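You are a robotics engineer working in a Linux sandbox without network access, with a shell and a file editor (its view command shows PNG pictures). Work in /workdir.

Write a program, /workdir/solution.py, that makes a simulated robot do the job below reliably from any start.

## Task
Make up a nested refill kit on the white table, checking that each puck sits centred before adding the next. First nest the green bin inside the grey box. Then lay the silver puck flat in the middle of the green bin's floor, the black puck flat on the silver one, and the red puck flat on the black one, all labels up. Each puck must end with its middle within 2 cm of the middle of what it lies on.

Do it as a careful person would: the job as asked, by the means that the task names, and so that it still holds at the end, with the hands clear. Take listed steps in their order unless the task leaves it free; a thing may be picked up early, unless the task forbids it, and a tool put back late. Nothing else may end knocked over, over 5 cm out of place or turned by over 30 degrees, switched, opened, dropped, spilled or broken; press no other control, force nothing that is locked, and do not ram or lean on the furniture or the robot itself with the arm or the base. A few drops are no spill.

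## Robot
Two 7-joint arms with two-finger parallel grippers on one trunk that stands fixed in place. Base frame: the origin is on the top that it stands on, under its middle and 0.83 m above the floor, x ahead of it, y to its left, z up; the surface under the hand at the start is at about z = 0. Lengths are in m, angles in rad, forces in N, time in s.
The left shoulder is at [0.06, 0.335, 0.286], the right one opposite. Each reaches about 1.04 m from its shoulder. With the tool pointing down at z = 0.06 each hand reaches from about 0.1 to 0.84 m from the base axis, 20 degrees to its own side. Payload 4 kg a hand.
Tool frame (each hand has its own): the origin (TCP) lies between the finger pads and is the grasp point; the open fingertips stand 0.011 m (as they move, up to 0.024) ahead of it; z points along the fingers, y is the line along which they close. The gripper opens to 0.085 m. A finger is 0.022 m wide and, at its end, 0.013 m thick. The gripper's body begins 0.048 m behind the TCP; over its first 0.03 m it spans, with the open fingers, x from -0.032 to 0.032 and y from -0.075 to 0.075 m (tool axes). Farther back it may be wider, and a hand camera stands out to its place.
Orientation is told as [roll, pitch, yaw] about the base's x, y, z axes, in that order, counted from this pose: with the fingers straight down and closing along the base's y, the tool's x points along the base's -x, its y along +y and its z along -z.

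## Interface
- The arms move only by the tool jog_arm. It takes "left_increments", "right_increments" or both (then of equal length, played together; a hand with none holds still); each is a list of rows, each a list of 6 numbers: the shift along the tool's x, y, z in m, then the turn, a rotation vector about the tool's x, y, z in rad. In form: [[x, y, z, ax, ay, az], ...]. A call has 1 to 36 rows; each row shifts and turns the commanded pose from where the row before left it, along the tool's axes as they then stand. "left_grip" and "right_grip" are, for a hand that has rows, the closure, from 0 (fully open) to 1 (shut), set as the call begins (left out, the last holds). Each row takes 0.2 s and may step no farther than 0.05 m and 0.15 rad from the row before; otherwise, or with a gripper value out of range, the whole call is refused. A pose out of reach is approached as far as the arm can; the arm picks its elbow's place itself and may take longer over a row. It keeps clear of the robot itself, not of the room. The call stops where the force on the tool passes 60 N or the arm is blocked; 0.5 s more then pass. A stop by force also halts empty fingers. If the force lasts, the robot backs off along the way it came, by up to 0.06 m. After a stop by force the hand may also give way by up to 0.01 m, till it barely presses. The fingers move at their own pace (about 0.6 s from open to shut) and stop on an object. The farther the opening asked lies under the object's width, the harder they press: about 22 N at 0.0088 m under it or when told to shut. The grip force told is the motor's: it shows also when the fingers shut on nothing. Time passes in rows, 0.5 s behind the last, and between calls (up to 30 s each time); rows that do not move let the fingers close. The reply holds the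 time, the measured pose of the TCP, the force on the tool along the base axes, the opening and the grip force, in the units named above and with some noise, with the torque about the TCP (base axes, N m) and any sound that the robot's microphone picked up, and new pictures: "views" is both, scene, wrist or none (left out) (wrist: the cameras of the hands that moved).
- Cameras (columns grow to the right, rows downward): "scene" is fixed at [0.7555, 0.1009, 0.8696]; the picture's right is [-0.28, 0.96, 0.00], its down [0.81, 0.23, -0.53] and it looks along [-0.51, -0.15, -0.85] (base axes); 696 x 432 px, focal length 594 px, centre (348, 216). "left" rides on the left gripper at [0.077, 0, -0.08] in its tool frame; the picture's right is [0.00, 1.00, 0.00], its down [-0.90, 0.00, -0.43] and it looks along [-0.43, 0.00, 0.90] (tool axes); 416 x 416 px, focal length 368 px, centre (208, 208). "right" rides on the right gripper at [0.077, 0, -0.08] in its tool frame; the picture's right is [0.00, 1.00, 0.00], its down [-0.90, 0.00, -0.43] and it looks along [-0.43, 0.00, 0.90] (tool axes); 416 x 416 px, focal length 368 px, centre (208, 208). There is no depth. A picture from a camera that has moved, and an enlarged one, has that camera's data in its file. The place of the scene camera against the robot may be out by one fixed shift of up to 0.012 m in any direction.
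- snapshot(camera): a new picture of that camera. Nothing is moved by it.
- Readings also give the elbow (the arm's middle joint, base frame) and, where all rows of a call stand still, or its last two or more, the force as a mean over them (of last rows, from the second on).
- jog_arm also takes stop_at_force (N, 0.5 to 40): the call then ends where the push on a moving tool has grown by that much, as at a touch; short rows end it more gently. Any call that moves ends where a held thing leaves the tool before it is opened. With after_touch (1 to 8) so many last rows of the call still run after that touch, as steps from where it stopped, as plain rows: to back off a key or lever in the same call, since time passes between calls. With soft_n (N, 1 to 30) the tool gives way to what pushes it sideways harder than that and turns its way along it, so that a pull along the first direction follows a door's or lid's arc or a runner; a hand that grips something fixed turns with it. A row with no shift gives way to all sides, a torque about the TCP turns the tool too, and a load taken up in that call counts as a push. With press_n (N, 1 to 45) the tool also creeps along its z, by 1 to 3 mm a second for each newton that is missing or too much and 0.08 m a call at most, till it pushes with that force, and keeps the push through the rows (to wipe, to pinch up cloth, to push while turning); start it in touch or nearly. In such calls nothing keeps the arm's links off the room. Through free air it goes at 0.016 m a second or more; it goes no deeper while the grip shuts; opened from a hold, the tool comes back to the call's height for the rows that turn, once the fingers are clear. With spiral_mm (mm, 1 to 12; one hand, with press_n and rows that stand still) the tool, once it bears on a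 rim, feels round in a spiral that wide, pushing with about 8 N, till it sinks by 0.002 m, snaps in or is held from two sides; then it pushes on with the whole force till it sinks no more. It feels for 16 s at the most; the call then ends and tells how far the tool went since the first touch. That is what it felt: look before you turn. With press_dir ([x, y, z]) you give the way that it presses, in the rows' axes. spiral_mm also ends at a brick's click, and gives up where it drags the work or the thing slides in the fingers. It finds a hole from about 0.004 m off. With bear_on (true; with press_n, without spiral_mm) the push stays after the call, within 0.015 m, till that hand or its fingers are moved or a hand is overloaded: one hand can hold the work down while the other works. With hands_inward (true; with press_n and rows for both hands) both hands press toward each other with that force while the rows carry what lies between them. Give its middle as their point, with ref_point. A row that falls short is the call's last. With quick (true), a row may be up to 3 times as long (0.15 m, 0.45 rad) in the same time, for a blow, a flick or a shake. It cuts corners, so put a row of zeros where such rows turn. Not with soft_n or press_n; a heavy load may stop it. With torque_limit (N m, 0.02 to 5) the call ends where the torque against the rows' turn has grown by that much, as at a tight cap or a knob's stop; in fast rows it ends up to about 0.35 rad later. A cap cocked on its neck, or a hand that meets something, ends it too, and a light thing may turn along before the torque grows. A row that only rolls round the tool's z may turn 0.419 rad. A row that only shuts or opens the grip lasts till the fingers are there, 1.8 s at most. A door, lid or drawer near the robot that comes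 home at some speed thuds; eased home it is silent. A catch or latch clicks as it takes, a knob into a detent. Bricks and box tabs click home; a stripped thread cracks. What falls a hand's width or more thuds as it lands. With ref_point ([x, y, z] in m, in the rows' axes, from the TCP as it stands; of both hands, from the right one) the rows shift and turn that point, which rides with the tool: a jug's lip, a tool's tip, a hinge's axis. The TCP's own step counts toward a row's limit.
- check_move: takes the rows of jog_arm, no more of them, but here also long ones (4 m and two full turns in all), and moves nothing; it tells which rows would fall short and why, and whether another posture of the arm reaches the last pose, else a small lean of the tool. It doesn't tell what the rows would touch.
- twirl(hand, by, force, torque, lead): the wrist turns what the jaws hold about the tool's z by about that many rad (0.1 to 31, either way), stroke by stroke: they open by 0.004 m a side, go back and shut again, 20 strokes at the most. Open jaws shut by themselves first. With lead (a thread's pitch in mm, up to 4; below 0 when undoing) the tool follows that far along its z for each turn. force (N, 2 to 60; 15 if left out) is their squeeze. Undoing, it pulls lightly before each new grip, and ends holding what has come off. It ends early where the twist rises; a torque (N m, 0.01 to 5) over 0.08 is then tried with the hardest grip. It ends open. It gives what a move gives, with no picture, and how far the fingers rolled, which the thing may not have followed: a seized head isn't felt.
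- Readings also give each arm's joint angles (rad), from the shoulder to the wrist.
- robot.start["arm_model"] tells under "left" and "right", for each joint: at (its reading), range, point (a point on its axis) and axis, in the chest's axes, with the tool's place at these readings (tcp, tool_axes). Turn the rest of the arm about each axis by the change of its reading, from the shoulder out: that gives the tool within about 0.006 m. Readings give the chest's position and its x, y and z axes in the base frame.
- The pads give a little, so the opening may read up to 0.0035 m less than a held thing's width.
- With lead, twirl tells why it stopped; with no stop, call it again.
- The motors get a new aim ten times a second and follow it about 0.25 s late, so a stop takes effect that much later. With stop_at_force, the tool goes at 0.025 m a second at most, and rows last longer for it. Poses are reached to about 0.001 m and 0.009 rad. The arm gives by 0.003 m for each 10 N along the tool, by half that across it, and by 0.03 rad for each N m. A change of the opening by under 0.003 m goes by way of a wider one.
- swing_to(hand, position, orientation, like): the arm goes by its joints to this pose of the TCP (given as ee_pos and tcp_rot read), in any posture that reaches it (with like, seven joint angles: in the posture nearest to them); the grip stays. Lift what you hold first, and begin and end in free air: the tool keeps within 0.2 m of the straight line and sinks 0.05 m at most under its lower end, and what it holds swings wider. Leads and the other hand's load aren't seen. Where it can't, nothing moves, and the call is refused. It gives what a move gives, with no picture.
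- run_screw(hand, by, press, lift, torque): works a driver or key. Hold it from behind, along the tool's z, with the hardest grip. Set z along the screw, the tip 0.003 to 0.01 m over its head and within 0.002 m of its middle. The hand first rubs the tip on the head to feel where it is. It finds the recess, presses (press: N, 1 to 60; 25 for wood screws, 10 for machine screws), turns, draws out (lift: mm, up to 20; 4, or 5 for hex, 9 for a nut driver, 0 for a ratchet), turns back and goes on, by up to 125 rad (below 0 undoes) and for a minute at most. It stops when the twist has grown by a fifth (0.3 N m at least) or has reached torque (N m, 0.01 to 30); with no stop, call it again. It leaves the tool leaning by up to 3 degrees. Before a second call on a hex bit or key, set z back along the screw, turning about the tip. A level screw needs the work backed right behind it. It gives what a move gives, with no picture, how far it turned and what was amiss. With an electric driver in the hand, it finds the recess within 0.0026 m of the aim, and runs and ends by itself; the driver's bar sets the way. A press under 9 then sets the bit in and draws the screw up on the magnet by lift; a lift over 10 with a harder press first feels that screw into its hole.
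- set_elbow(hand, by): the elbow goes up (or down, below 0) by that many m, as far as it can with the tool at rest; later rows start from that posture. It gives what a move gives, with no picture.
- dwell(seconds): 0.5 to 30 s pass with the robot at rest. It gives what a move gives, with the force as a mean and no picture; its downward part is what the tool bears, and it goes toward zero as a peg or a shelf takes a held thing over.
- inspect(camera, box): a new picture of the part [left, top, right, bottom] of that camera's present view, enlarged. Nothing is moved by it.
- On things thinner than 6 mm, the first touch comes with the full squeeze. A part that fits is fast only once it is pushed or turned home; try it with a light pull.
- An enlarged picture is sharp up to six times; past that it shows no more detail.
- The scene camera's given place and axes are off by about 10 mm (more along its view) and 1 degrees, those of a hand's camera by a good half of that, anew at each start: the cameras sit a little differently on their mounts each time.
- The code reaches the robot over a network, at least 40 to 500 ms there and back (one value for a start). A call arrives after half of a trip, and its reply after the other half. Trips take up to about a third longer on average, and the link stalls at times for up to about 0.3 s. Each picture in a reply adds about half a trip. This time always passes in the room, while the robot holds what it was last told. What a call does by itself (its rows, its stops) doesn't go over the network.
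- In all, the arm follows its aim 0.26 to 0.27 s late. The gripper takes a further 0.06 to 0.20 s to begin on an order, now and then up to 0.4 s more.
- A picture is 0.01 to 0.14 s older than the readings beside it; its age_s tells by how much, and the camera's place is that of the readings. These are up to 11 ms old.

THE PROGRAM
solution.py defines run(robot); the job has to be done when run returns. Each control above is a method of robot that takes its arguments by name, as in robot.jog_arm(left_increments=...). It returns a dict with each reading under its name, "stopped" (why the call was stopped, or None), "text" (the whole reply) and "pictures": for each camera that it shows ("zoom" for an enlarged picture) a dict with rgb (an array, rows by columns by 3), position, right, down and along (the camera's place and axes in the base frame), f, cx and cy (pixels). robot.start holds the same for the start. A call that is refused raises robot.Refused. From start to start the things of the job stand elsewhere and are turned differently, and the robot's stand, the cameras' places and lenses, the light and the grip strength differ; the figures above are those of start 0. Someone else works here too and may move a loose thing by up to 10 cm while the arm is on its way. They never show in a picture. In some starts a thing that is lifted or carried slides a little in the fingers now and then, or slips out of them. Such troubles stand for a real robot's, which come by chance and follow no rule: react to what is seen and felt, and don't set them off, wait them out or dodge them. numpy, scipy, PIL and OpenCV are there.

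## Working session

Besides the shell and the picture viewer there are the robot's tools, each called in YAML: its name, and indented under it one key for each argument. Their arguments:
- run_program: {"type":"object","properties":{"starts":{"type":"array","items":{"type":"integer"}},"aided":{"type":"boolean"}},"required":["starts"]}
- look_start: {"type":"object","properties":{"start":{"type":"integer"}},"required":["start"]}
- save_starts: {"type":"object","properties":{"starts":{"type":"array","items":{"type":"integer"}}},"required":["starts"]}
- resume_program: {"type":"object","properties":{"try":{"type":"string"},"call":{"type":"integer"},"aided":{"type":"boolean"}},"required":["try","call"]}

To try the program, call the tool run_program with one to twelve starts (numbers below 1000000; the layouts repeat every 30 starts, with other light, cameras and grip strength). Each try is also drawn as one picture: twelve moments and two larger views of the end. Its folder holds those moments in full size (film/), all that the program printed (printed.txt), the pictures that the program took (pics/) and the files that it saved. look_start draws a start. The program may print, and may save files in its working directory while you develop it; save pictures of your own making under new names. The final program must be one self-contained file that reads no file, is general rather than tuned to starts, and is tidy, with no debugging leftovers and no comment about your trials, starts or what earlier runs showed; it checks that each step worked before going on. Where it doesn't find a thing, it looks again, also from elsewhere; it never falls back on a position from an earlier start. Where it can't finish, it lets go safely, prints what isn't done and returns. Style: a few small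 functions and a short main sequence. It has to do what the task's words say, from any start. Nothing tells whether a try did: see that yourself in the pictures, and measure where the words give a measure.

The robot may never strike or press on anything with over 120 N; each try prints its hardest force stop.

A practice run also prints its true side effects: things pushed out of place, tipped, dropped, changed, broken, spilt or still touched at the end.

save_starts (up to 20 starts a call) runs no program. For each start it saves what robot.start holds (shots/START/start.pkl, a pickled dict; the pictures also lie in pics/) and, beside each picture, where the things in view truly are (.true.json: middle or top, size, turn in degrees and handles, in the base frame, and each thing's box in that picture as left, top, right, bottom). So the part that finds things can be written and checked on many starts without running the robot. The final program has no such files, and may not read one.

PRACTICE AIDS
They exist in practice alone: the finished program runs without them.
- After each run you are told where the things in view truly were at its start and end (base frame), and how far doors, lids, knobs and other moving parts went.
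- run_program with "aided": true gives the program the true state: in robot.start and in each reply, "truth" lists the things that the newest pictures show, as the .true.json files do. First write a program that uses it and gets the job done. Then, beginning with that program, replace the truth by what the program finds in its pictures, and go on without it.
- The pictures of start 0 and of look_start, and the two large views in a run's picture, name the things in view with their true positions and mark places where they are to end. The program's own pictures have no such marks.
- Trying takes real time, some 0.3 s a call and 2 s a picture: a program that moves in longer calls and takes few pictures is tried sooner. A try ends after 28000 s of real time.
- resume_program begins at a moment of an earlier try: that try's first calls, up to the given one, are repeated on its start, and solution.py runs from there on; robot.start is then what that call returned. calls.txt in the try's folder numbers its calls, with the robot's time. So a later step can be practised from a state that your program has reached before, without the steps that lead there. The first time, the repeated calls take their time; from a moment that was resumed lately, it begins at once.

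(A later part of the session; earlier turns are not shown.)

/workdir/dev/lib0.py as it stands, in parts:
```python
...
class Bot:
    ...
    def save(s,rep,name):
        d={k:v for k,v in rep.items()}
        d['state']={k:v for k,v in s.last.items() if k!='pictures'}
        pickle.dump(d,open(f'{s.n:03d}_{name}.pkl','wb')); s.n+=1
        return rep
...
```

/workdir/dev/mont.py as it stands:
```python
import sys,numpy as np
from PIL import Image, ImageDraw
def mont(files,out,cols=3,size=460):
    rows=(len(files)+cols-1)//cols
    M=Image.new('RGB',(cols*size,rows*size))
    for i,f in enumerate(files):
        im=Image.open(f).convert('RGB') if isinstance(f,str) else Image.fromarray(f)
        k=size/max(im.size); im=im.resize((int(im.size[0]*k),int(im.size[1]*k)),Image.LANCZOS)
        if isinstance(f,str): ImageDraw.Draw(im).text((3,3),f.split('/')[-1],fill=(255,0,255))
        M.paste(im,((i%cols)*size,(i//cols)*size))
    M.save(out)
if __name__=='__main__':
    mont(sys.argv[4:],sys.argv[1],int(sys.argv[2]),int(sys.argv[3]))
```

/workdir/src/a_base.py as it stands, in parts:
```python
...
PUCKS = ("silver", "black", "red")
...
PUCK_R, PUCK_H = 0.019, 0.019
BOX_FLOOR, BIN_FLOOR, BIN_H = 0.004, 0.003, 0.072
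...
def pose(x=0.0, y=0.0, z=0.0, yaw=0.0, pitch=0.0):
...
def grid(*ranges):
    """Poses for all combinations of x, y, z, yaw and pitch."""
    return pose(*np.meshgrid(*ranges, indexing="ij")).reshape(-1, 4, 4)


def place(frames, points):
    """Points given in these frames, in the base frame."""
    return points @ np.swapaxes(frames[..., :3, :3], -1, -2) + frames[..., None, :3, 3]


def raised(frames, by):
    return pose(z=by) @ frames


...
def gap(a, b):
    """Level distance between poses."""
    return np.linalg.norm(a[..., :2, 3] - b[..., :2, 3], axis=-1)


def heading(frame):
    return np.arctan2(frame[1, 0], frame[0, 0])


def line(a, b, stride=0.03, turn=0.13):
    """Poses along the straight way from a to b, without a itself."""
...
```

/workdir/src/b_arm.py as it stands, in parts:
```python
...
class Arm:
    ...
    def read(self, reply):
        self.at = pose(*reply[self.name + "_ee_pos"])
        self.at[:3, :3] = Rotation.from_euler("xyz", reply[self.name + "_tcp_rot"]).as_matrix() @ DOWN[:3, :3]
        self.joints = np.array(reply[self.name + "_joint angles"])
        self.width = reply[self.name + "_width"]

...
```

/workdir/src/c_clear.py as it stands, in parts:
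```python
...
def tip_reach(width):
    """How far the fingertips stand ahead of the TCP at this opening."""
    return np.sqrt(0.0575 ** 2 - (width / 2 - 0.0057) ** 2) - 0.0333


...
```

View /workdir/dev/m.png

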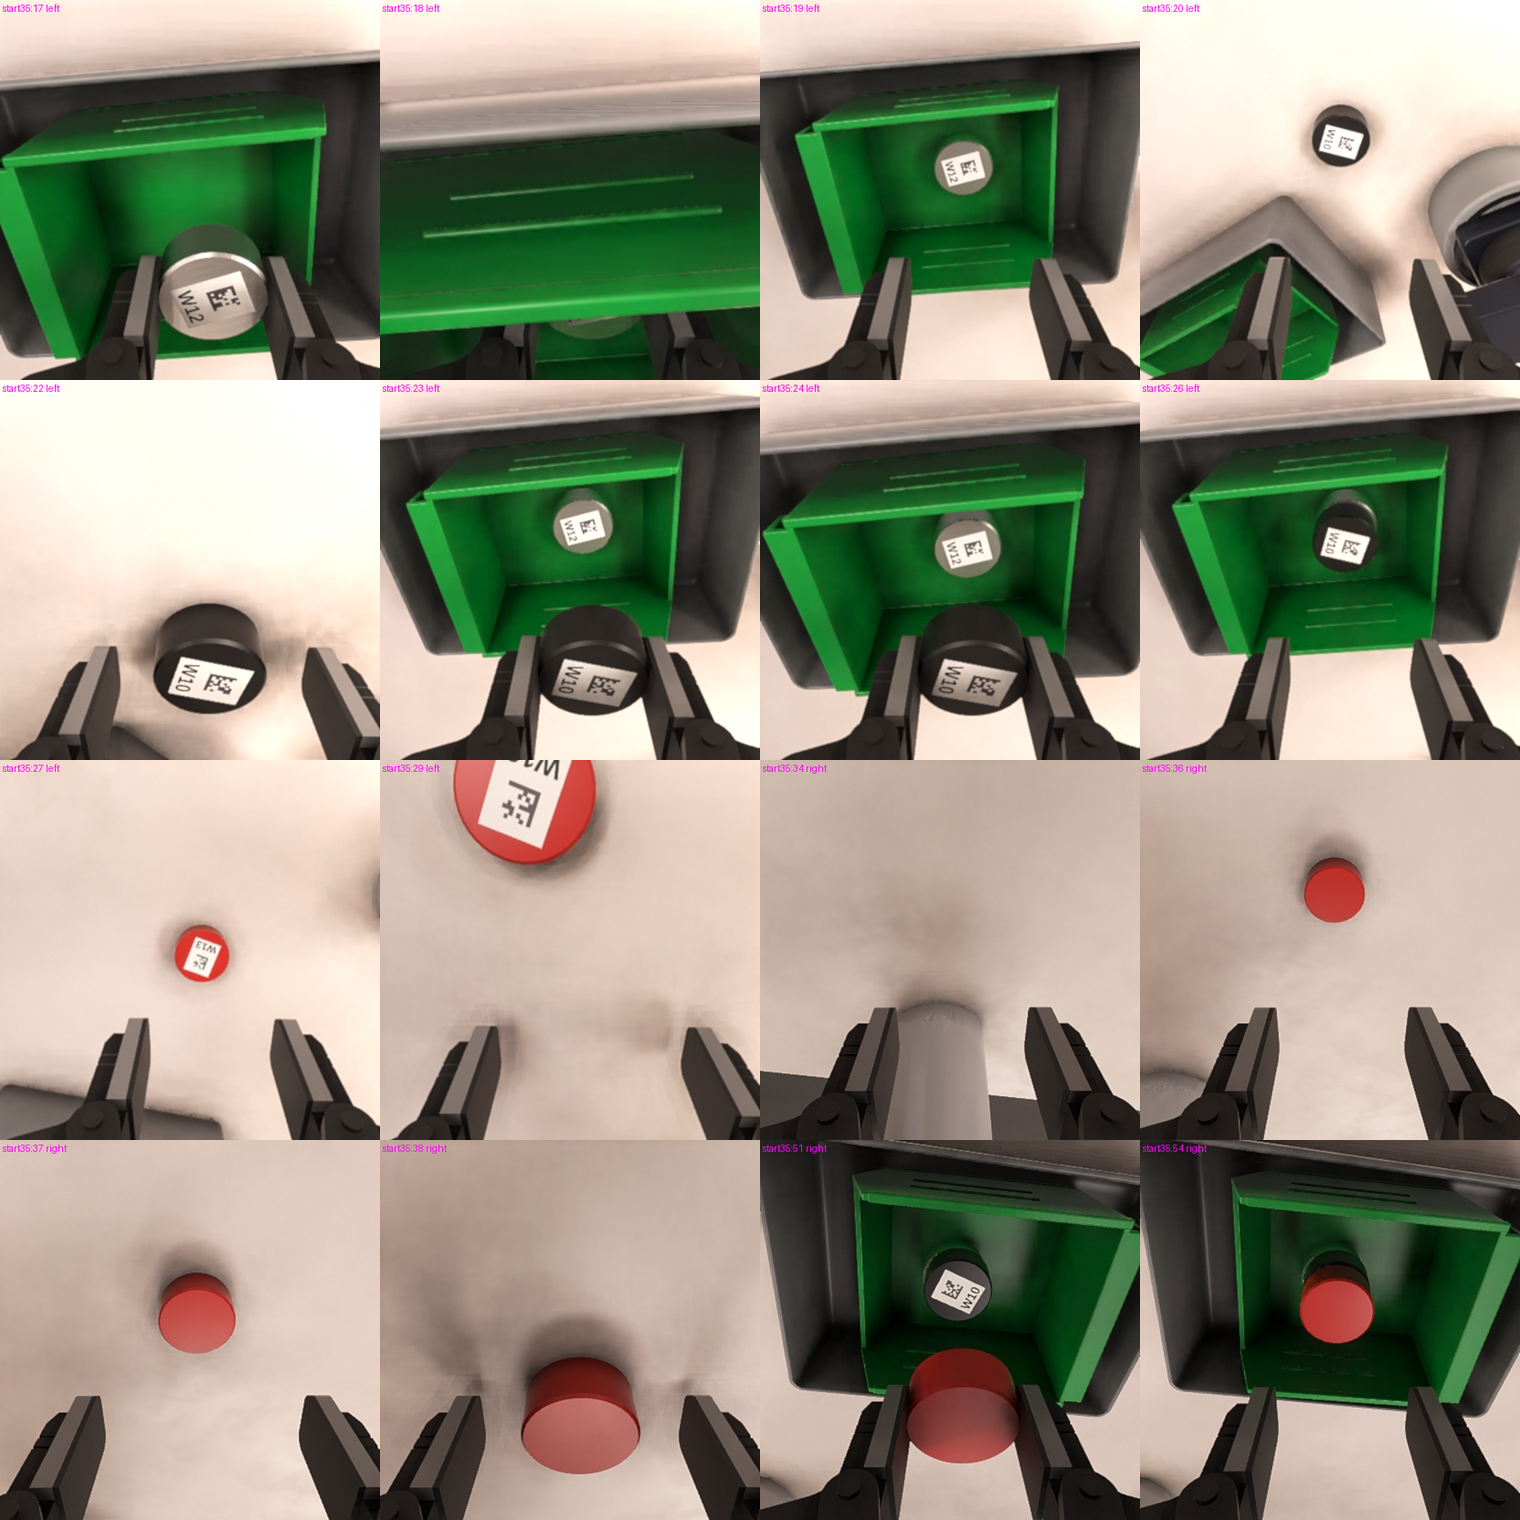

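```bash
cd /workdir; cat > src/d_see.py <<'E'


# ---------------------------------------------------------------- fitting shapes to pictures

Shape = namedtuple("Shape", "corners points tangents faces lengths")  # points on the edges, with the two faces at each


def shape_of(parts, spacing):
    """The edges of a thing that is made of convex parts, each given by its corners."""
    samples = []
    for corners in parts:
        hull = ConvexHull(corners)
        for face, corner in product(range(len(hull.simplices)), range(3)):
            faces = hull.equations[[face, hull.neighbors[face, corner]], :3]
            if face < hull.neighbors[face, corner] and faces[0] @ faces[1] < 0.999:
                a, b = hull.points[np.delete(hull.simplices[face], corner)]
                length, tangent = np.linalg.norm(b - a), np.cross(*faces)
                count = int(length / spacing) + 1
                samples += [(a + (b - a) * (i + 0.5) / count, tangent / np.linalg.norm(tangent), faces, length / count)
                            for i in range(count)]
    return Shape(np.concatenate(parts), *(np.array(column, np.float32) for column in zip(*samples)))


def block(xs, ys, zs):
    return list(product(xs, ys, zs))


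def ring(radius, z, count):
    angles = 2 * np.pi * np.arange(count) / count
    return np.c_[radius * np.cos(angles), radius * np.sin(angles), np.full(count, z)]


def tray(x, y, z):
    return block((-x, x), (0.005 - y, y - 0.005), [z]) + block((0.005 - x, x - 0.005), (-y, y), [z])


BIN_SIDE = ((-0.052, 0), (0.0554, 0), (0.0554, BIN_H), (-0.051, BIN_H), (-0.065, 0.036))
SHAPES = {
    "box": shape_of([tray(0.065, 0.0955, 0) + tray(0.07, 0.1, 0.06)], 0.02),
    "bin": shape_of([[(x, y, z) for x, z in BIN_SIDE for y in (-0.051, 0.051)],
                     block((0.055, 0.065), (-0.047, 0.047), (0.057, 0.0705))], 0.012),
    "binder": shape_of([block((-0.1425, 0.1425), (-0.039, 0.039), (0, 0.318))], 0.03),
    "puck": shape_of([np.r_[ring(PUCK_R, -PUCK_H / 2, 20), ring(PUCK_R, PUCK_H / 2, 20)]], 0.02),
}


class View:
    """A picture, with what its camera's place is known to be."""

    def __init__(self, picture):
        self.rgb = cv2.GaussianBlur(picture["rgb"].astype(np.float32), (0, 0), 0.6)
        self.frame = pose(*picture["position"])
        self.frame[:3, :3] = np.transpose([picture[axis] for axis in ("right", "down", "along")])
        self.focus, self.centre = picture["f"], np.float32([picture["cx"], picture["cy"]]) - 0.5
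        self.hidden = np.zeros(self.rgb.shape[:2], np.uint8)

    def pixels(self, frames, points):
        seen = place((np.linalg.inv(self.frame) @ frames).astype(np.float32), np.float32(points))
        return self.centre + self.focus * seen[..., :2] / np.maximum(seen[..., 2:], 0.005)

    def hide(self, frame, corners):
        cv2.fillConvexPoly(self.hidden, cv2.convexHull(np.int32(self.pixels(frame, corners))), 1)

    def masked(self, image):
        """The image with its hidden parts unknown."""
        return np.float32(np.where(self.hidden[..., None], np.nan, np.atleast_3d(image)))

    def sample(self, image, frames, points):
        """The image's values at these points of each frame; unknown outside of the picture."""
        return np.atleast_3d(cv2.remap(image, self.pixels(frames, points), None, cv2.INTER_LINEAR, borderValue=(np.nan,) * 4))

    def tint(self, channel, least):
        """From 0 to 1, how clearly each pixel is red, green or blue."""
        own, rest = self.rgb[..., channel], np.delete(self.rgb, channel, 2).max(2)
        return np.clip(((own - rest) / (own + 20) - least) / 0.12, 0, 1)

    def shade(self):
        return np.log(self.rgb.mean(2) + 25)


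def coloured(inner, outer):
    return (inner * (2 - outer) - 1)[..., 0]


def darker(inner, outer):
    return np.clip((outer - inner)[..., 0] / 0.12 - 0.5, -0.5, 1)


def different(inner, outer):
    return 1.5 * np.tanh(np.abs(outer - inner).max(-1) / 0.08) - 0.5


def match(view, image, shape, rule, frames, reach):
    """For each pose of the shape: the length of its outline that the image bears out, that is in view, and in all."""
    if len(frames) > 2000:
        return np.concatenate([match(view, image, shape, rule, part, reach) for part in np.array_split(frames, 2)], 1)
    rays = shape.points - np.float32(np.linalg.inv(frames) @ view.frame[:, 3])[:, None, :3]
    front = np.einsum("nki,kfi->fnk", rays, shape.faces) < 0
    side = np.float32(front[1]) - front[0]
    if rule is different:
        side += (front[0] & front[1]) * (np.abs(np.sum(shape.faces[:, 0] * shape.faces[:, 1], 1)) < 0.5)
    across = np.cross(shape.tangents, rays)
    span, depth = np.linalg.norm(across, axis=-1), np.linalg.norm(rays, axis=-1)
    outward = across * (side * np.maximum(reach, 1.2 * depth / view.focus) / span)[..., None]
    agreement = rule(view.sample(image, frames, shape.points - outward), view.sample(image, frames, shape.points + outward))
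    lengths = np.abs(side) * shape.lengths * span / depth
    return np.array([np.nansum(lengths * agreement, 1), np.sum(lengths * np.isfinite(agreement), 1), lengths.sum(1)])


def climb(score, frames, reach, moves):
    """Improve each of the poses by ever smaller moves; moves(size) gives those to try."""
    while True:
        for _ in range(3):
            tried = frames[:, None] @ moves(0.7 * reach)
            values = score(tried.reshape(-1, 4, 4), reach).reshape(len(frames), -1)
            frames = tried[np.arange(len(frames)), values.argmax(1)]
        if reach < 0.001:
            return frames, values.max(1)
        reach /= 2


def peaks(frames, values, count, apart):
    """The best poses that are not alike."""
    chosen, values = [], values.copy()
    while len(chosen) < count and len(values) and values.max() > 0:
        chosen.append(frames[values.argmax()])
        values[unlike(frames, chosen[-1]) < apart] = 0
    return np.reshape(chosen, (-1, 4, 4))


def unlike(a, b):
    """A distance between poses that counts their turn too."""
    return gap(a, b) + 0.04 * np.linalg.norm(a[..., :3, :3] - b[..., :3, :3], axis=(-1, -2))


def level_moves(size):
    steps = (0, -size, size)
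    return grid(steps, steps, 0, np.multiply(steps, 12), 0)


def table_places(view, z, spacing, wanted):
    """Places on the table where the image called wanted is set."""
    places = grid(np.arange(-0.1, 0.76, spacing), np.arange(-0.7, 1.1, spacing), z, 0, 0)
    columns, rows = np.int32(view.pixels(np.eye(4), places[:, :3, 3])).T
    margin = 40
    inside = (np.minimum(columns, rows) >= -margin) & (columns < wanted.shape[1] + margin) & (rows < wanted.shape[0] + margin)
    places, columns, rows = places[inside], columns[inside], rows[inside]
    return places[wanted[rows.clip(0, wanted.shape[0] - 1), columns.clip(0, wanted.shape[1] - 1)]]


def find_large(view, name, known):
    """The pose of the box, the bin or the binder in this view, or None."""
    green, blue, shape = view.tint(1, 0.08), view.tint(2, 0.15), SHAPES[name]
    if name == "box":
        image, rule = np.where(ndimage.maximum_filter(np.maximum(green, blue), 3) > 0.5, np.nan, view.shade()), darker
        wanted = ~(image > np.percentile(view.shade(), 85) - 0.2)
    else:
        image, rule = green if name == "bin" else blue, coloured
        wanted = image > 0.5
    image, height = view.masked(image), shape.corners[:, 2].max()
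    places = raised(table_places(view, height / 2, 0.015, ndimage.maximum_filter(wanted, 15)), -height / 2)
    frames = (places[:, None] @ grid(0, 0, 0, np.radians(np.arange(0, 360 if name == "bin" else 180, 15)), 0)).reshape(-1, 4, 4)

    def score(frames, reach):
        value = match(view, image, shape, rule, frames, reach)[0]
        return value if known is None else value - 0.6 * np.minimum(unlike(frames, known), 0.04)

    seeds = peaks(frames, score(frames, 0.01), 8, 0.04) if len(frames) else frames
    if known is not None:
        seeds = np.concatenate([seeds, known[None]])
    if not len(seeds):
        return None
    frames, values = climb(score, seeds, 0.007, level_moves)
    best = frames[values.argmax()]
    return best, match(view, image, shape, rule, best[None], 0.002)[:, 0]
E
cat > dev/vlib.py <<'E'
import sys,pickle,glob,time,json,os
sys.path.insert(0,'/workdir/dev')
from mont import mont
exec(compile(''.join(open('/workdir/src/'+f).read() for f in ('a_base.py','b_arm.py','c_clear.py','d_see.py')),'sol','exec'))
np.set_printoptions(linewidth=200,precision=4,suppress=True)
def load(run,n): return pickle.load(open(glob.glob(f'/workdir/runs/*{run}/v{int(n):03d}.pkl')[-1],'rb'))
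def draw(im,view,shape,frame,col):
    rays=shape.points-(np.linalg.inv(frame)@view.frame[:,3])[:3]; fr=np.einsum('ki,kfi->fk',rays,shape.faces)<0
    k=im.shape[0]/view.rgb.shape[0]
    for s in np.flatnonzero(fr[0]!=fr[1]):
        h=shape.tangents[s]*shape.lengths[s]*0.35
        a,b=(view.pixels(frame,[shape.points[s]-h,shape.points[s]+h])+0.5)*k-0.5
        if np.abs([a,b]).max()<5000: cv2.line(im,tuple(np.int32(a*16)),tuple(np.int32(b*16)),col,1,cv2.LINE_AA,4)
E
cat > dev/t1.py <<'E'
exec(open('/workdir/dev/vlib.py').read())
ims=[]
for n in (0,2,3,4,6,7,8,9,10,12,16,19):
    v=load('start35',n); view=View(v['pic']); im=v['pic']['rgb'].copy()
    for name in ('box','bin','binder'):
        t=time.time(); r=find_large(view,name,None)
        if r:
            f,(s,vis,al)=r; tr=v['out'].get(name,v['known'].get(name))
            print(n,name,'q %.2f vis %.2f'%(s/max(vis,1e-6),vis/al),(f-tr)[:2,3]*1000,round(np.degrees(heading(f)-heading(tr))),'%.2fs'%(time.time()-t))
            if s>0.3*vis: draw(im,view,SHAPES[name],f,{'box':(255,0,0),'bin':(255,0,255),'binder':(255,255,0)}[name])
    ims.append(im)
mont(ims,'/workdir/dev/m.png',4,380)
E
export OMP_NUM_THREADS=1 OPENBLAS_NUM_THREADS=1; python dev/t1.py
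```

```text
0 box q 0.87 vis 0.84 [2.5297 7.4156] 180 0.76s
2 box q 0.85 vis 0.65 [ 2.2364 12.005 ] 180 0.78s
2 bin q 0.70 vis 1.00 [9.6641 9.4378] -1 0.27s
3 box q 0.54 vis 0.42 [127.2804 941.0608] 121 0.99s
3 bin q 0.67 vis 1.00 [ 0.4846 12.4438] 0 0.40s
3 binder q 0.40 vis 0.56 [42.6887 69.3823] 17 0.12s
4 box q 0.34 vis 0.54 [334.3549 984.8668] 231 0.85s
4 bin q 0.76 vis 0.64 [-7.7237  7.4557] 0 0.27s
6 box q 0.61 vis 0.37 [-262.266   -39.9505] 214 0.37s
6 bin q 0.43 vis 0.66 [ -4.9122 -14.4504] 90 0.28s
7 box q 0.71 vis 0.26 [-344.9163  492.0069] 254 0.37s
7 bin q 0.46 vis 0.82 [ -8.4454 -10.279 ] -1 0.32s
8 box q 0.60 vis 0.21 [-131.9744  297.6381] 128 0.30s
8 bin q 0.42 vis 0.44 [ -7.0831 -13.9011] 89 0.36s
9 box q 0.41 vis 0.47 [ 315.4837 -553.6349] 205 0.94s
9 bin q 0.24 vis 1.00 [ 25.3626 -65.3891] 90 1.26s
10 box q 0.99 vis 0.22 [34.7633 18.6271] 90 0.65s
10 bin q 0.27 vis 0.92 [ 20.5043 -39.0618] 90 0.94s
12 box q 1.00 vis 0.38 [ 7.9417 -6.5872] 179 1.00s
12 bin q 0.41 vis 1.00 [ 10.7026 -14.3583] 1 0.38s
16 box q 0.74 vis 0.82 [-11.07     6.4428] 178 0.34s
16 bin q 0.23 vis 1.00 [-6.6992  4.6624] 0 0.36s
19 box q 0.77 vis 0.62 [-20.8415   6.5473] 180 0.37s
19 bin q 0.34 vis 1.00 [-15.0902  10.6213] -90 0.27s
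```

```bash
cd /workdir; cat > dev/t2.py <<'E'
exec(open('/workdir/dev/vlib.py').read())
ims=[]
for n in (3,6,16,19):
    v=load('start35',n); view=View(v['pic']); im=cv2.resize(v['pic']['rgb'],None,fx=1.5,fy=1.5)
    f,_=find_large(view,'bin',None); draw(im,view,SHAPES['bin'],f,(255,0,255)); ims.append(im)
    ims.append(np.uint8(np.dstack([view.tint(1,0.08)*255]*3)))
mont(ims,'/workdir/dev/m.png',4,400)
E
python dev/t2.py
```

```text
(no output)
```

View /workdir/dev/m.png

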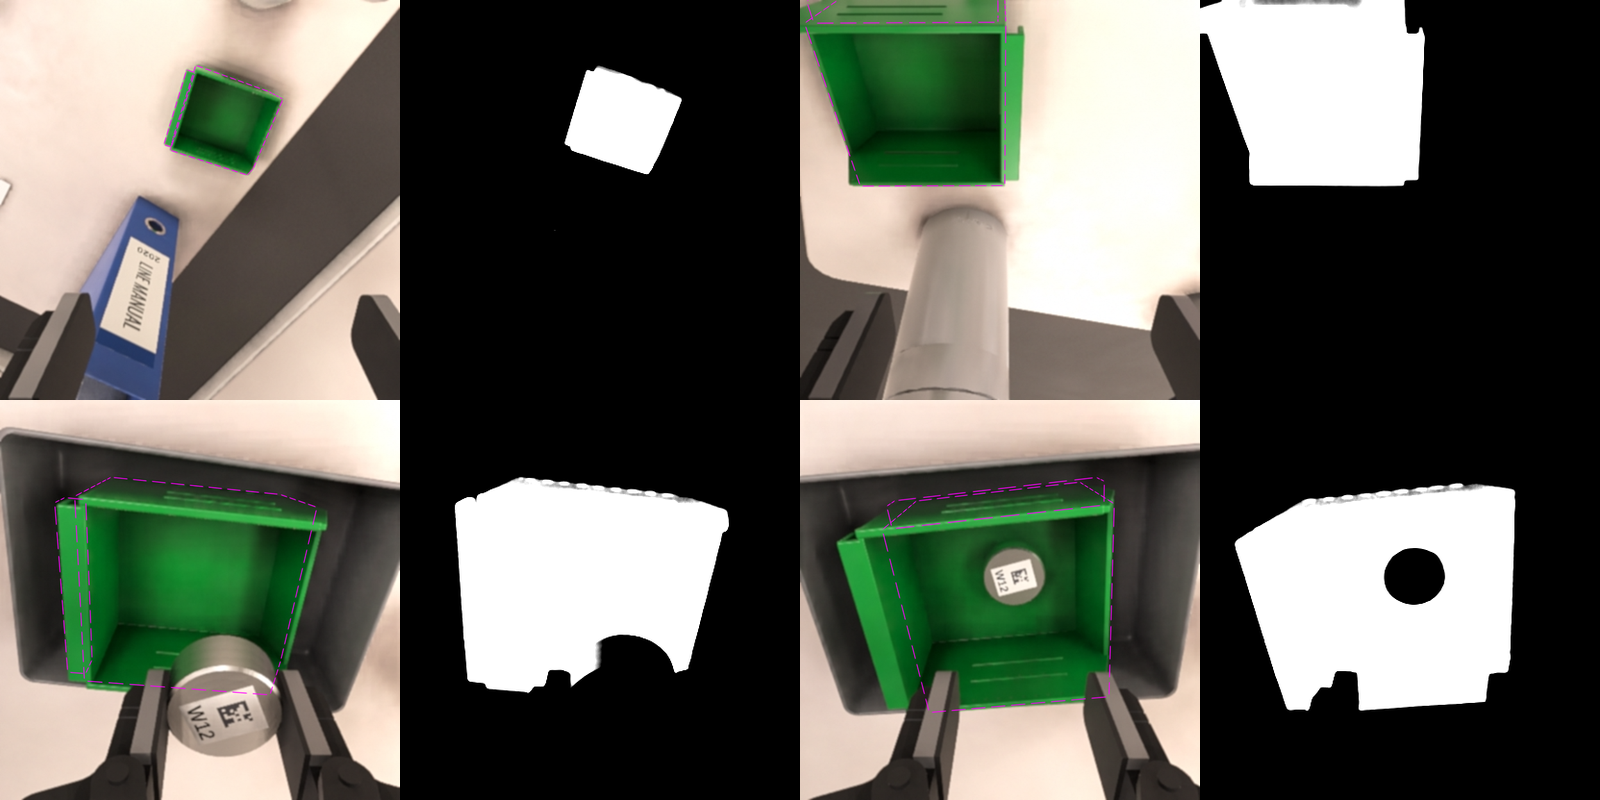

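```bash
cd /workdir; cat > src/d_see.py <<'E'


# ---------------------------------------------------------------- pictures

def block(xs, ys, zs):
    return list(product(xs, ys, zs))


def ring(radius, z=0.0, count=24):
    angles = 2 * np.pi * np.arange(count) / count
    return np.c_[radius * np.cos(angles), radius * np.sin(angles), np.full(count, z)]


def rounded(x, y, z):
    return block((-x, x), (0.005 - y, y - 0.005), [z]) + block((0.005 - x, x - 0.005), (-y, y), [z])


def across_bin(profile, ys=(-0.051, 0.051)):
    return [(x, y, z) for x, z in profile for y in ys]


BIN_SIDE = ((-0.052, 0), (0.0554, 0), (0.0554, BIN_H), (-0.065, 0.036), (-0.051, BIN_H))
SHAPES = {  # the corners of convex parts
    "box": [rounded(0.065, 0.0955, 0) + rounded(0.07, 0.1, 0.06)],
    "bin": [across_bin(BIN_SIDE[:4]), across_bin(BIN_SIDE, (0.048, 0.051)), across_bin(BIN_SIDE, (-0.048, -0.051)),
            block((0.055, 0.065), (-0.047, 0.047), (0.057, 0.0705))],
    "binder": [block((-0.1425, 0.1425), (-0.039, 0.039), (0, 0.318))],
}
RIMS = np.float32(np.r_[ring(PUCK_R, PUCK_H / 2), ring(PUCK_R, -PUCK_H / 2)])


class View:
    """A picture and its camera."""

    def __init__(self, picture):
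        self.rgb = cv2.GaussianBlur(picture["rgb"].astype(np.float32), (0, 0), 0.7)
        self.shade = np.log(self.rgb.mean(2) + 25)
        self.frame = pose(*picture["position"])
        self.frame[:3, :3] = np.transpose([picture[axis] for axis in ("right", "down", "along")])
        self.focus, self.centre = np.float32(picture["f"]), np.float32([picture["cx"], picture["cy"]]) - 0.5
        self.hidden = np.zeros(self.shade.shape, bool)

    def pixels(self, frames, points):
        seen = place(np.float32(np.linalg.inv(self.frame) @ frames), np.float32(points))
        return self.centre + self.focus * seen[..., :2] / np.maximum(seen[..., 2:], 0.005)

    def sample(self, image, frames, points):
        """The image's values at these points of each frame; NaN outside of the picture."""
        return cv2.remap(np.float32(image), self.pixels(frames, points), None, cv2.INTER_LINEAR, borderValue=(np.nan,) * 4)

    def silhouettes(self, frames, parts, margin=0):
        """For each frame, a mask of the pixels that these parts cover."""
        for corners in zip(*(np.int32(16 * (self.pixels(frames, part) + margin)) for part in parts)):
            mask = np.zeros(np.add(self.shade.shape, 2 * margin), np.uint8)
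            for part in corners:
                cv2.fillConvexPoly(mask, cv2.convexHull(part), 1, shift=4)
            yield mask

    def hide(self, frame, parts):
        self.hidden |= next(self.silhouettes(frame[None], parts)) > 0

    def tint(self, channel, least):
        """From 0 to 1, how clearly each pixel is red, green or blue."""
        own, rest = self.rgb[..., channel], np.delete(self.rgb, channel, 2).max(2)
        return np.clip(((own - rest) / (own + 20) - least) / 0.1, 0, 1)

    def places(self, z, spacing, wanted):
        """Places at this height over the table that show where the mask is set."""
        frames = pose(z=z)[None]
        points = np.stack(np.meshgrid(np.arange(-0.1, 0.76, spacing), np.arange(-0.7, 1.1, spacing), 0), -1)[:, :, 0]
        return pose(*points[self.sample(wanted, frames, points) > 0][:, :2].T, z)


def climb(score, frames, size, moves, finest=0.0005):
    """Improve each of the poses by ever smaller moves. Gives the poses and their scores."""
    frames = frames.copy()
    while size > finest:
        moving, values = np.arange(len(frames)), np.zeros(len(frames))
        for _ in range(8):
            tried = frames[moving, None] @ moves(size)
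            scores = score(tried.reshape(-1, 4, 4), size).reshape(len(moving), -1)
            frames[moving], values[moving] = tried[np.arange(len(moving)), scores.argmax(1)], scores.max(1)
            moving = moving[scores.argmax(1) > 0]
            if not len(moving):
                break
        size /= 2
    return frames, values


def level_moves(size):
    steps = np.array([0, -size, size])
    return np.concatenate([grid(steps, steps, 0, 0, 0), pose(yaw=14 * steps[1:])])


def peaks(frames, values, count, apart):
    """The best poses that do not lie close together."""
    chosen, values = [], np.nan_to_num(values)
    while len(chosen) < count and values.max(initial=0) > 0:
        chosen.append(frames[values.argmax()])
        values = np.where(gap(frames, chosen[-1]) < apart, 0, values)
    return np.reshape(chosen, (-1, 4, 4))


def unlike(a, b):
    """A distance between poses that counts their turn too."""
    return gap(a, b) + 0.04 * np.linalg.norm(a[..., :3, :3] - b[..., :3, :3], axis=(-1, -2))


def evidence_of(view, name):
    """For each pixel, how much it speaks for (1) or against (-1) showing the thing."""
    green, blue = view.tint(1, 0.08), view.tint(2, 0.15)
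    if name != "box":
        return 2 * (green if name == "bin" else blue) - 1, view.hidden
    dark = np.clip((np.percentile(view.shade, 85) - view.shade - 0.3) / 0.12, -1, 1)
    return np.where(blue > 0.5, -1, dark), view.hidden | (ndimage.maximum_filter(green, 3) > 0.5)


def find_large(view, name, z, known):
    """The pose of the box, the bin or the binder in this view, or None."""
    parts, (evidence, unknown) = SHAPES[name], evidence_of(view, name)
    evidence = weights = np.float32(evidence * ~unknown)
    if name == "box":  # summed over a silhouette, this divergence counts the sharp edges along its outline
        slopes = np.array(np.gradient(view.shade))
        slopes *= ~ndimage.maximum_filter(unknown, 3) / (np.hypot(*slopes) + 0.02)
        weights = np.float32(evidence + 12 * (np.gradient(slopes[0], axis=0) + np.gradient(slopes[1], axis=1)))
    spots = view.places(z + 0.04, 0.015, ndimage.maximum_filter(evidence > 0.5, 9))
    if not len(spots):
        return None
    inner, outer = (np.nan_to_num(view.sample(evidence, spots, ring(radius))).mean(1) for radius in (0.035, 0.15))
    seeds = raised(peaks(spots, inner - outer, 2, 0.1), -0.04)[:, None] @ pose(yaw=np.arange(12 if name == "bin" else 6) * np.pi / 6)
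    seeds = seeds.reshape(-1, 4, 4)

    def score(frames, _):
        return np.array([cv2.mean(weights, mask)[0] * cv2.countNonZero(mask) for mask in view.silhouettes(frames, parts)])

    frames, values = climb(score, seeds, 0.016, level_moves, 0.003)
    frames, values = climb(score, frames[np.argsort(-values)[:4]], 0.004, level_moves, 0.0004)
    best = frames[values.argmax()]
    mask = next(view.silhouettes(best[None], parts)) > 0
    band = ndimage.maximum_filter(mask, 15) & ~mask & ~unknown
    return best, (evidence[mask & ~unknown].mean(), -evidence[band].mean(), (mask & ~view.hidden).sum() / next(view.silhouettes(best[None], parts, 400)).sum())
E
cat >> dev/vlib.py <<'E'
def draw(im,view,parts,frame,col):
    k=im.shape[0]/view.rgb.shape[0]; m=np.zeros(im.shape[:2],np.uint8)
    for p in parts: cv2.fillConvexPoly(m,cv2.convexHull(np.int32(16*((view.pixels(frame,p)+0.5)*k-0.5))),1,shift=4)
    im[(m>0)&(cv2.erode(m,np.ones((3,3)))==0)]=col
E
cat > dev/t1.py <<'E'
exec(open('/workdir/dev/vlib.py').read())
ims=[]
for n in (0,2,3,4,6,7,8,9,10,12,16,19):
    v=load('start35',n); view=View(v['pic']); im=v['pic']['rgb'].copy()
    for name in ('box','bin','binder'):
        t=time.time(); r=find_large(view,name,0,None)
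        if r:
            f,q=r; tr=v['out'].get(name,v['known'].get(name))
            print(n,name,np.round(q,2),np.round((f-tr)[:2,3]*1000),round(np.degrees(heading(f)-heading(tr))),'%.2fs'%(time.time()-t))
            if min(q[:2])>0.3: draw(im,view,SHAPES[name],f,{'box':(255,0,0),'bin':(255,0,255),'binder':(255,255,0)}[name])
    ims.append(im)
mont(ims,'/workdir/dev/m.png',4,380)
E
export OMP_NUM_THREADS=1 OPENBLAS_NUM_THREADS=1; python dev/t1.py 2>&1 | grep -v -i warn
```

```text
0 box [1.   0.03 0.95] [3. 8.] 180 0.70s
2 box [ 0.97 -0.    0.85] [-0. 31.] 180 0.64s
2 bin [0.97 0.99 1.  ] [ 9. 10.] 0 1.17s
2 binder [-0.13  0.66  0.27] [192.  40.] 17 1.06s
3 box [ 0.98 -0.15  0.78] [558. 386.] 98 0.62s
3 bin [0.97 0.98 1.  ] [ 0. 12.] 0 1.14s
3 binder [0.52 0.52 0.13] [239. 198.] 49 0.95s
4 box [0.8  0.55 0.89] [304. 938.] 40 0.67s
4 bin [0.98 0.98 0.86] [-9.  7.] 0 0.89s
4 binder [0.97 0.95 0.02] [-5.  5.] 0 0.39s
6 box [ 0.91 -0.54  0.99] [-335.  386.] 108 0.73s
6 bin [0.98 0.88 0.99] [ -5. -10.] 0 0.85s
7 box [0.62 0.04 0.9 ] [-247.  373.] 135 0.41s
7 bin [0.99 0.56 0.89] [-4. -9.] 0 0.85s
8 box [0.83 0.3  0.45] [-16. 399.] 196 0.37s
8 bin [0.81 0.75 0.64] [-5. -9.] 0 1.02s
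9 box [ 0.97 -0.35  1.  ] [ 135. -376.] 201 0.33s
9 bin [ 1.   -0.55  1.  ] [  2. -63.] -180 0.88s
10 box [0.96 0.18 0.9 ] [  93. -269.] 200 0.52s
10 bin [ 1.   -0.25  0.98] [ 18. -36.] -92 0.86s
12 box [0.36 0.27 0.99] [ 258. -371.] 102 0.60s
12 bin [0.96 0.38 1.  ] [ 10. -13.] -1 0.75s
16 box [0.93 0.34 0.99] [-9.  7.] 179 0.47s
16 bin [0.79 0.38 1.  ] [-7.  5.] 0 0.97s
19 box [0.93 0.45 0.97] [-8.  8.] 179 0.70s
19 bin [0.83 0.2  1.  ] [-5.  7.] 0 0.80s
```

View /workdir/dev/m.png

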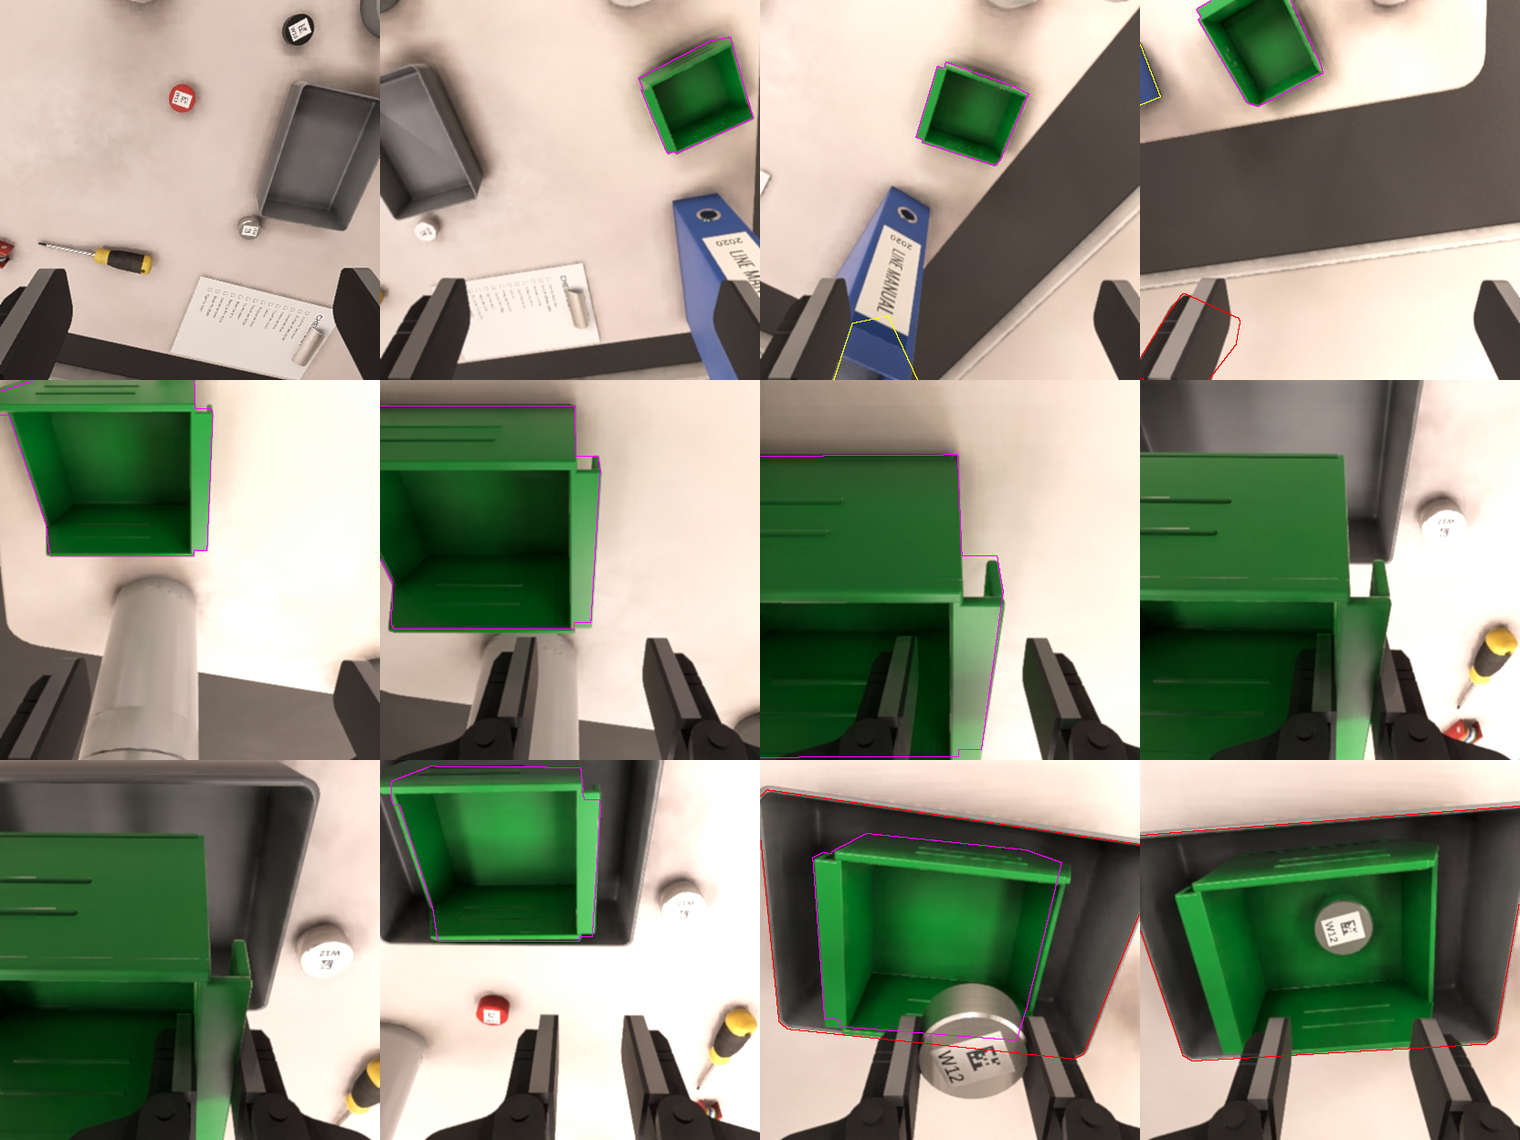

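```bash
cd /workdir; python - <<'E'
p='src/d_see.py'; s=open(p).read()
i=s.index('def evidence_of(')
s=s[:i]
s=s.replace('''SHAPES = {  # the corners of convex parts
    "box": [rounded(0.065, 0.0955, 0) + rounded(0.07, 0.1, 0.06)],
''','''SHAPES = {  # the corners of convex parts
    "box": [rounded(0.065, 0.0955, 0) + rounded(0.07, 0.1, 0.06)],
    "puck": [np.r_[ring(PUCK_R, PUCK_H / 2, 20), ring(PUCK_R, -PUCK_H / 2, 20)]],
''').replace('''RIMS = np.float32(np.r_[ring(PUCK_R, PUCK_H / 2), ring(PUCK_R, -PUCK_H / 2)])
''','''Edges = namedtuple("Edges", "points tangents faces lengths")


def edges_of(corners, spacing=0.02):
    """Short pieces of a convex part's edges, each with the two faces that meet in it."""
    hull, pieces = ConvexHull(corners), []
    for face, corner in product(range(len(hull.simplices)), range(3)):
        faces = hull.equations[[face, hull.neighbors[face, corner]], :3]
        if face < hull.neighbors[face, corner] and faces[0] @ faces[1] < 0.999:
            a, b = hull.points[np.delete(hull.simplices[face], corner)]
            length, tangent = np.linalg.norm(b - a), np.cross(*faces)
            count = int(length / spacing) + 1
            pieces += [(a + (b - a) * (i + 0.5) / count, tangent / np.linalg.norm(tangent), faces, length / count)
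                       for i in range(count)]
    return Edges(*(np.array(column, np.float32) for column in zip(*pieces)))


BOX_EDGES, PUCK_EDGES = edges_of(*SHAPES["box"]), edges_of(*SHAPES["puck"])
''')
s+='''def darker(inner, outer):
    return np.clip((outer - inner) / 0.12 - 0.5, -0.5, 1)


def different(inner, outer):
    return 1.5 * np.tanh(np.abs(outer - inner).max(-1) / 0.1) - 0.5


def match(view, image, edges, rule, frames, reach):
    """For each pose of a part: the length of its outline that the image bears out, that is in view, and in all."""
    if len(frames) > 1000:
        return np.concatenate([match(view, image, edges, rule, part, reach) for part in np.array_split(frames, 2)], 1)
    rays = edges.points - np.float32(np.linalg.inv(frames) @ view.frame[:, 3])[:, None, :3]
    front = [np.sum(rays * edges.faces[:, face], -1) < 0 for face in (0, 1)]
    side = np.float32(front[1]) - front[0]
    if rule is different:  # sharp edges count also where they are not part of the outline
        side += front[0] & front[1] & (np.sum(edges.faces[:, 0] * edges.faces[:, 1], 1) < 0.5)
    across = np.cross(edges.tangents, rays)
    span, depth = np.linalg.norm(across, axis=-1), np.linalg.norm(rays, axis=-1)
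    outward = across * (side * np.maximum(reach, 1.2 * depth / view.focus) / span)[..., None]
    agreement = rule(view.sample(image, frames, edges.points - outward), view.sample(image, frames, edges.points + outward))
    lengths = np.abs(side) * edges.lengths * span / depth
    return np.array([np.nansum(lengths * agreement, 1), np.sum(lengths * np.isfinite(agreement), 1), lengths.sum(1)])
'''
open(p,'w').write(s)
E
cat > dev/cal.py <<'E'
# true camera extrinsics per run and arm, from puck edge fits seeded at the truth
exec(open('/workdir/dev/vlib.py').read())
from scipy.optimize import least_squares
out={}
for d in sorted(glob.glob('/workdir/runs/00[89]_*')):
    obs={'left':[],'right':[]}
    for f in sorted(glob.glob(d+'/v*.pkl')):
        v=pickle.load(open(f,'rb'))
        if v['cam']=='scene': continue
        view=View(v['pic']); img=np.log(view.rgb+25)
        for n in PUCKS:
            if n not in v['out'] or n==v['held'] or v['out'][n][2,3]>0.011 or v['out'][n+'_tilt']>1: continue
            T=v['out'][n]; px=view.pixels(T,[[0,0,0]])[0]
            if px.min()<30 or px.max()>385: continue
            g=T@grid(np.arange(-.018,.019,.003),np.arange(-.018,.019,.003),0,0,0)
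            sc=lambda F,r: match(view,img,PUCK_EDGES,different,F,r)[0]
            F,val=climb(sc,peaks(g,sc(g,0.002),3,0.005),0.002,lambda s:grid((0,-s,s),(0,-s,s),0,0,0),0.0002)
            m=match(view,img,PUCK_EDGES,different,F[[val.argmax()]],0.001)[:,0]
            if m[0]/m[2]>0.55: obs[v['cam']].append(((np.linalg.inv(view.frame)@T[:,3])[:3],view.pixels(F[val.argmax()],[[0,0,0]])[0],view.focus))
    for c,o in obs.items():
        if len(o)<5: continue
        P=np.array([a for a,_,_ in o]); U=np.array([b for _,b,_ in o]); f=o[0][2]
        def res(x):
            Q=Rotation.from_rotvec(x[3:]).inv().apply(P-x[:3]); return np.r_[((207.5+f*Q[:,:2]/Q[:,2:]-U)*Q[:,2:]/f).ravel()*1000,x[:3]*30,x[3:]*30]
        r=least_squares(res,np.zeros(6),loss='soft_l1'); out[d.split('/')[-1],c]=r.x
        print(d.split('/')[-1],c,len(o),'f',f,np.round(r.x[:3]*1000,1),np.round(np.degrees(r.x[3:]),2),'rms',np.round(np.median(np.abs(r.fun[:-6])),2),np.round(np.abs(r.fun[:-6]).max(),1),'depths',np.round([P[:,2].min(),P[:,2].max()],2))
pickle.dump(out,open('/workdir/dev/cal.pkl','wb'))
E
export OMP_NUM_THREADS=1 OPENBLAS_NUM_THREADS=1; python dev/cal.py
```

```text
008_start0 right 9 f 367.9 [ 4.6  0.8 16.1] [ 0.23 -0.28  0.27] rms 1.15 5.8 depths [0.12 0.64]
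008_start1 left 6 f 367.9 [-2.9 -6.7  1.2] [ 0.15 -0.03  0.08] rms 0.17 0.5 depths [0.12 0.22]
008_start1 right 12 f 367.9 [ 4.2 -0.1 13.7] [ 0.08 -0.06  0.47] rms 0.56 2.9 depths [0.12 0.56]
008_start26 right 11 f 367.9 [-7.1  2.2 -1.2] [ 0.11  0.29 -0.09] rms 0.26 4.3 depths [0.12 0.54]
009_start32 left 14 f 367.9 [ 0.4 -5.7 -9.6] [-0.12  0.3  -0.08] rms 0.34 30.1 depths [0.12 0.61]
009_start33 right 9 f 367.9 [-7.8 -4.3 -4.9] [-0.19 -0.48  0.05] rms 0.24 0.7 depths [0.12 0.54]
009_start35 left 12 f 367.9 [-7.6 -8.2 -0.3] [-0.47 -0.12  0.07] rms 0.24 0.7 depths [0.12 0.58]
009_start35 right 6 f 367.9 [-2.7  0.8  9.4] [ 0.74 -0.09 -0.16] rms 0.3 0.9 depths [0.12 0.58]
009_start37 left 6 f 367.9 [-0.6 -7.   1.3] [0.19 0.63 0.06] rms 0.08 0.2 depths [0.12 0.24]
009_start37 right 18 f 367.9 [-11.4  -2.4   4.7] [-0.7   0.23  0.07] rms 0.43 10.0 depths [0.09 0.54]
009_start38 left 13 f 367.9 [ 0.8 -1.3  1.9] [-0.58 -0.05  0.06] rms 0.26 0.6 depths [0.11 0.26]
009_start41 left 16 f 367.9 [-3.1  3.1 -8.9] [0.18 0.23 0.94] rms 0.91 10.7 depths [0.12 0.6 ]
009_start42 left 5 f 367.9 [-1.6 -2.3 16.4] [1.02 0.84 0.74] rms 0.34 2.1 depths [0.12 0.23]
009_start42 right 8 f 367.9 [ 2.5  0.2 14.4] [0.54 0.43 0.22] rms 0.79 2.0 depths [0.12 0.55]
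009_start47 left 10 f 367.9 [0.1 2.4 0.4] [-0.08 -0.1   0.08] rms 0.62 1.4 depths [0.12 0.58]
009_start47 right 8 f 367.9 [-6.7 -2.7 -0.2] [-0.08  0.55  0.29] rms 0.41 10.0 depths [0.12 0.59]
009_start48 right 19 f 367.9 [-3.5  1.7  9.6] [ 0.12  0.63 -0.16] rms 0.54 9.3 depths [0.12 0.59]
009_start54 left 22 f 367.9 [ -1.5  -1.4 -11.1] [-0.31 -0.1   0.46] rms 0.45 20.6 depths [0.12 0.58]
```

```bash
cd /workdir; cat >> dev/vlib.py <<'E'
CAL=pickle.load(open('/workdir/dev/cal.pkl','rb'))
def true_view(run,v):
    view=View(v['pic']); k=[k for k in CAL if k[0].endswith(run) and k[1]==v['cam']]
    if k:
        x=CAL[k[0]]; D=pose(*x[:3]); D[:3,:3]=Rotation.from_rotvec(x[3:]).as_matrix(); view.frame=view.frame@D
    return view
def armof(v): return v['arms'][v['cam']=='right']
E
cat > dev/t3.py <<'E'
exec(open('/workdir/dev/vlib.py').read())
ims=[]
for run,n in (('start35',14),('start35',13),('start35',36),('start35',3)):
    v=load(run,n); view=true_view(run,v); T,_,w=armof(v); k=3
    im=cv2.resize(v['pic']['rgb'],None,fx=k,fy=k,interpolation=cv2.INTER_CUBIC); im=np.uint8(255*(im/255.)**0.6)
    tip=tip_reach(w); print(w,tip)
    for s in (-1,1):
        P=np.array(block((-.011,.011),(s*w/2,s*(w/2+.013)),(tip,tip-.0375)))
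        for i in range(8):
            for j in range(i):
                if (P[i]!=P[j]).sum()==1:
                    a,b=(view.pixels(T,P[[i,j]])+.5)*k-.5; cv2.line(im,tuple(np.int32(a*16)),tuple(np.int32(b*16)),(255,0,0),1,cv2.LINE_AA,4)
    ims.append(im[260*k:])
from PIL import Image
Image.fromarray(np.concatenate(ims[:3])).save('/workdir/dev/m.png')
E
python dev/t3.py
```

```text
0.066 0.0173059285064507
0.0236 0.023875519236820228
0.0444 0.021781757415681648
0.0852 0.010798072520236075
```

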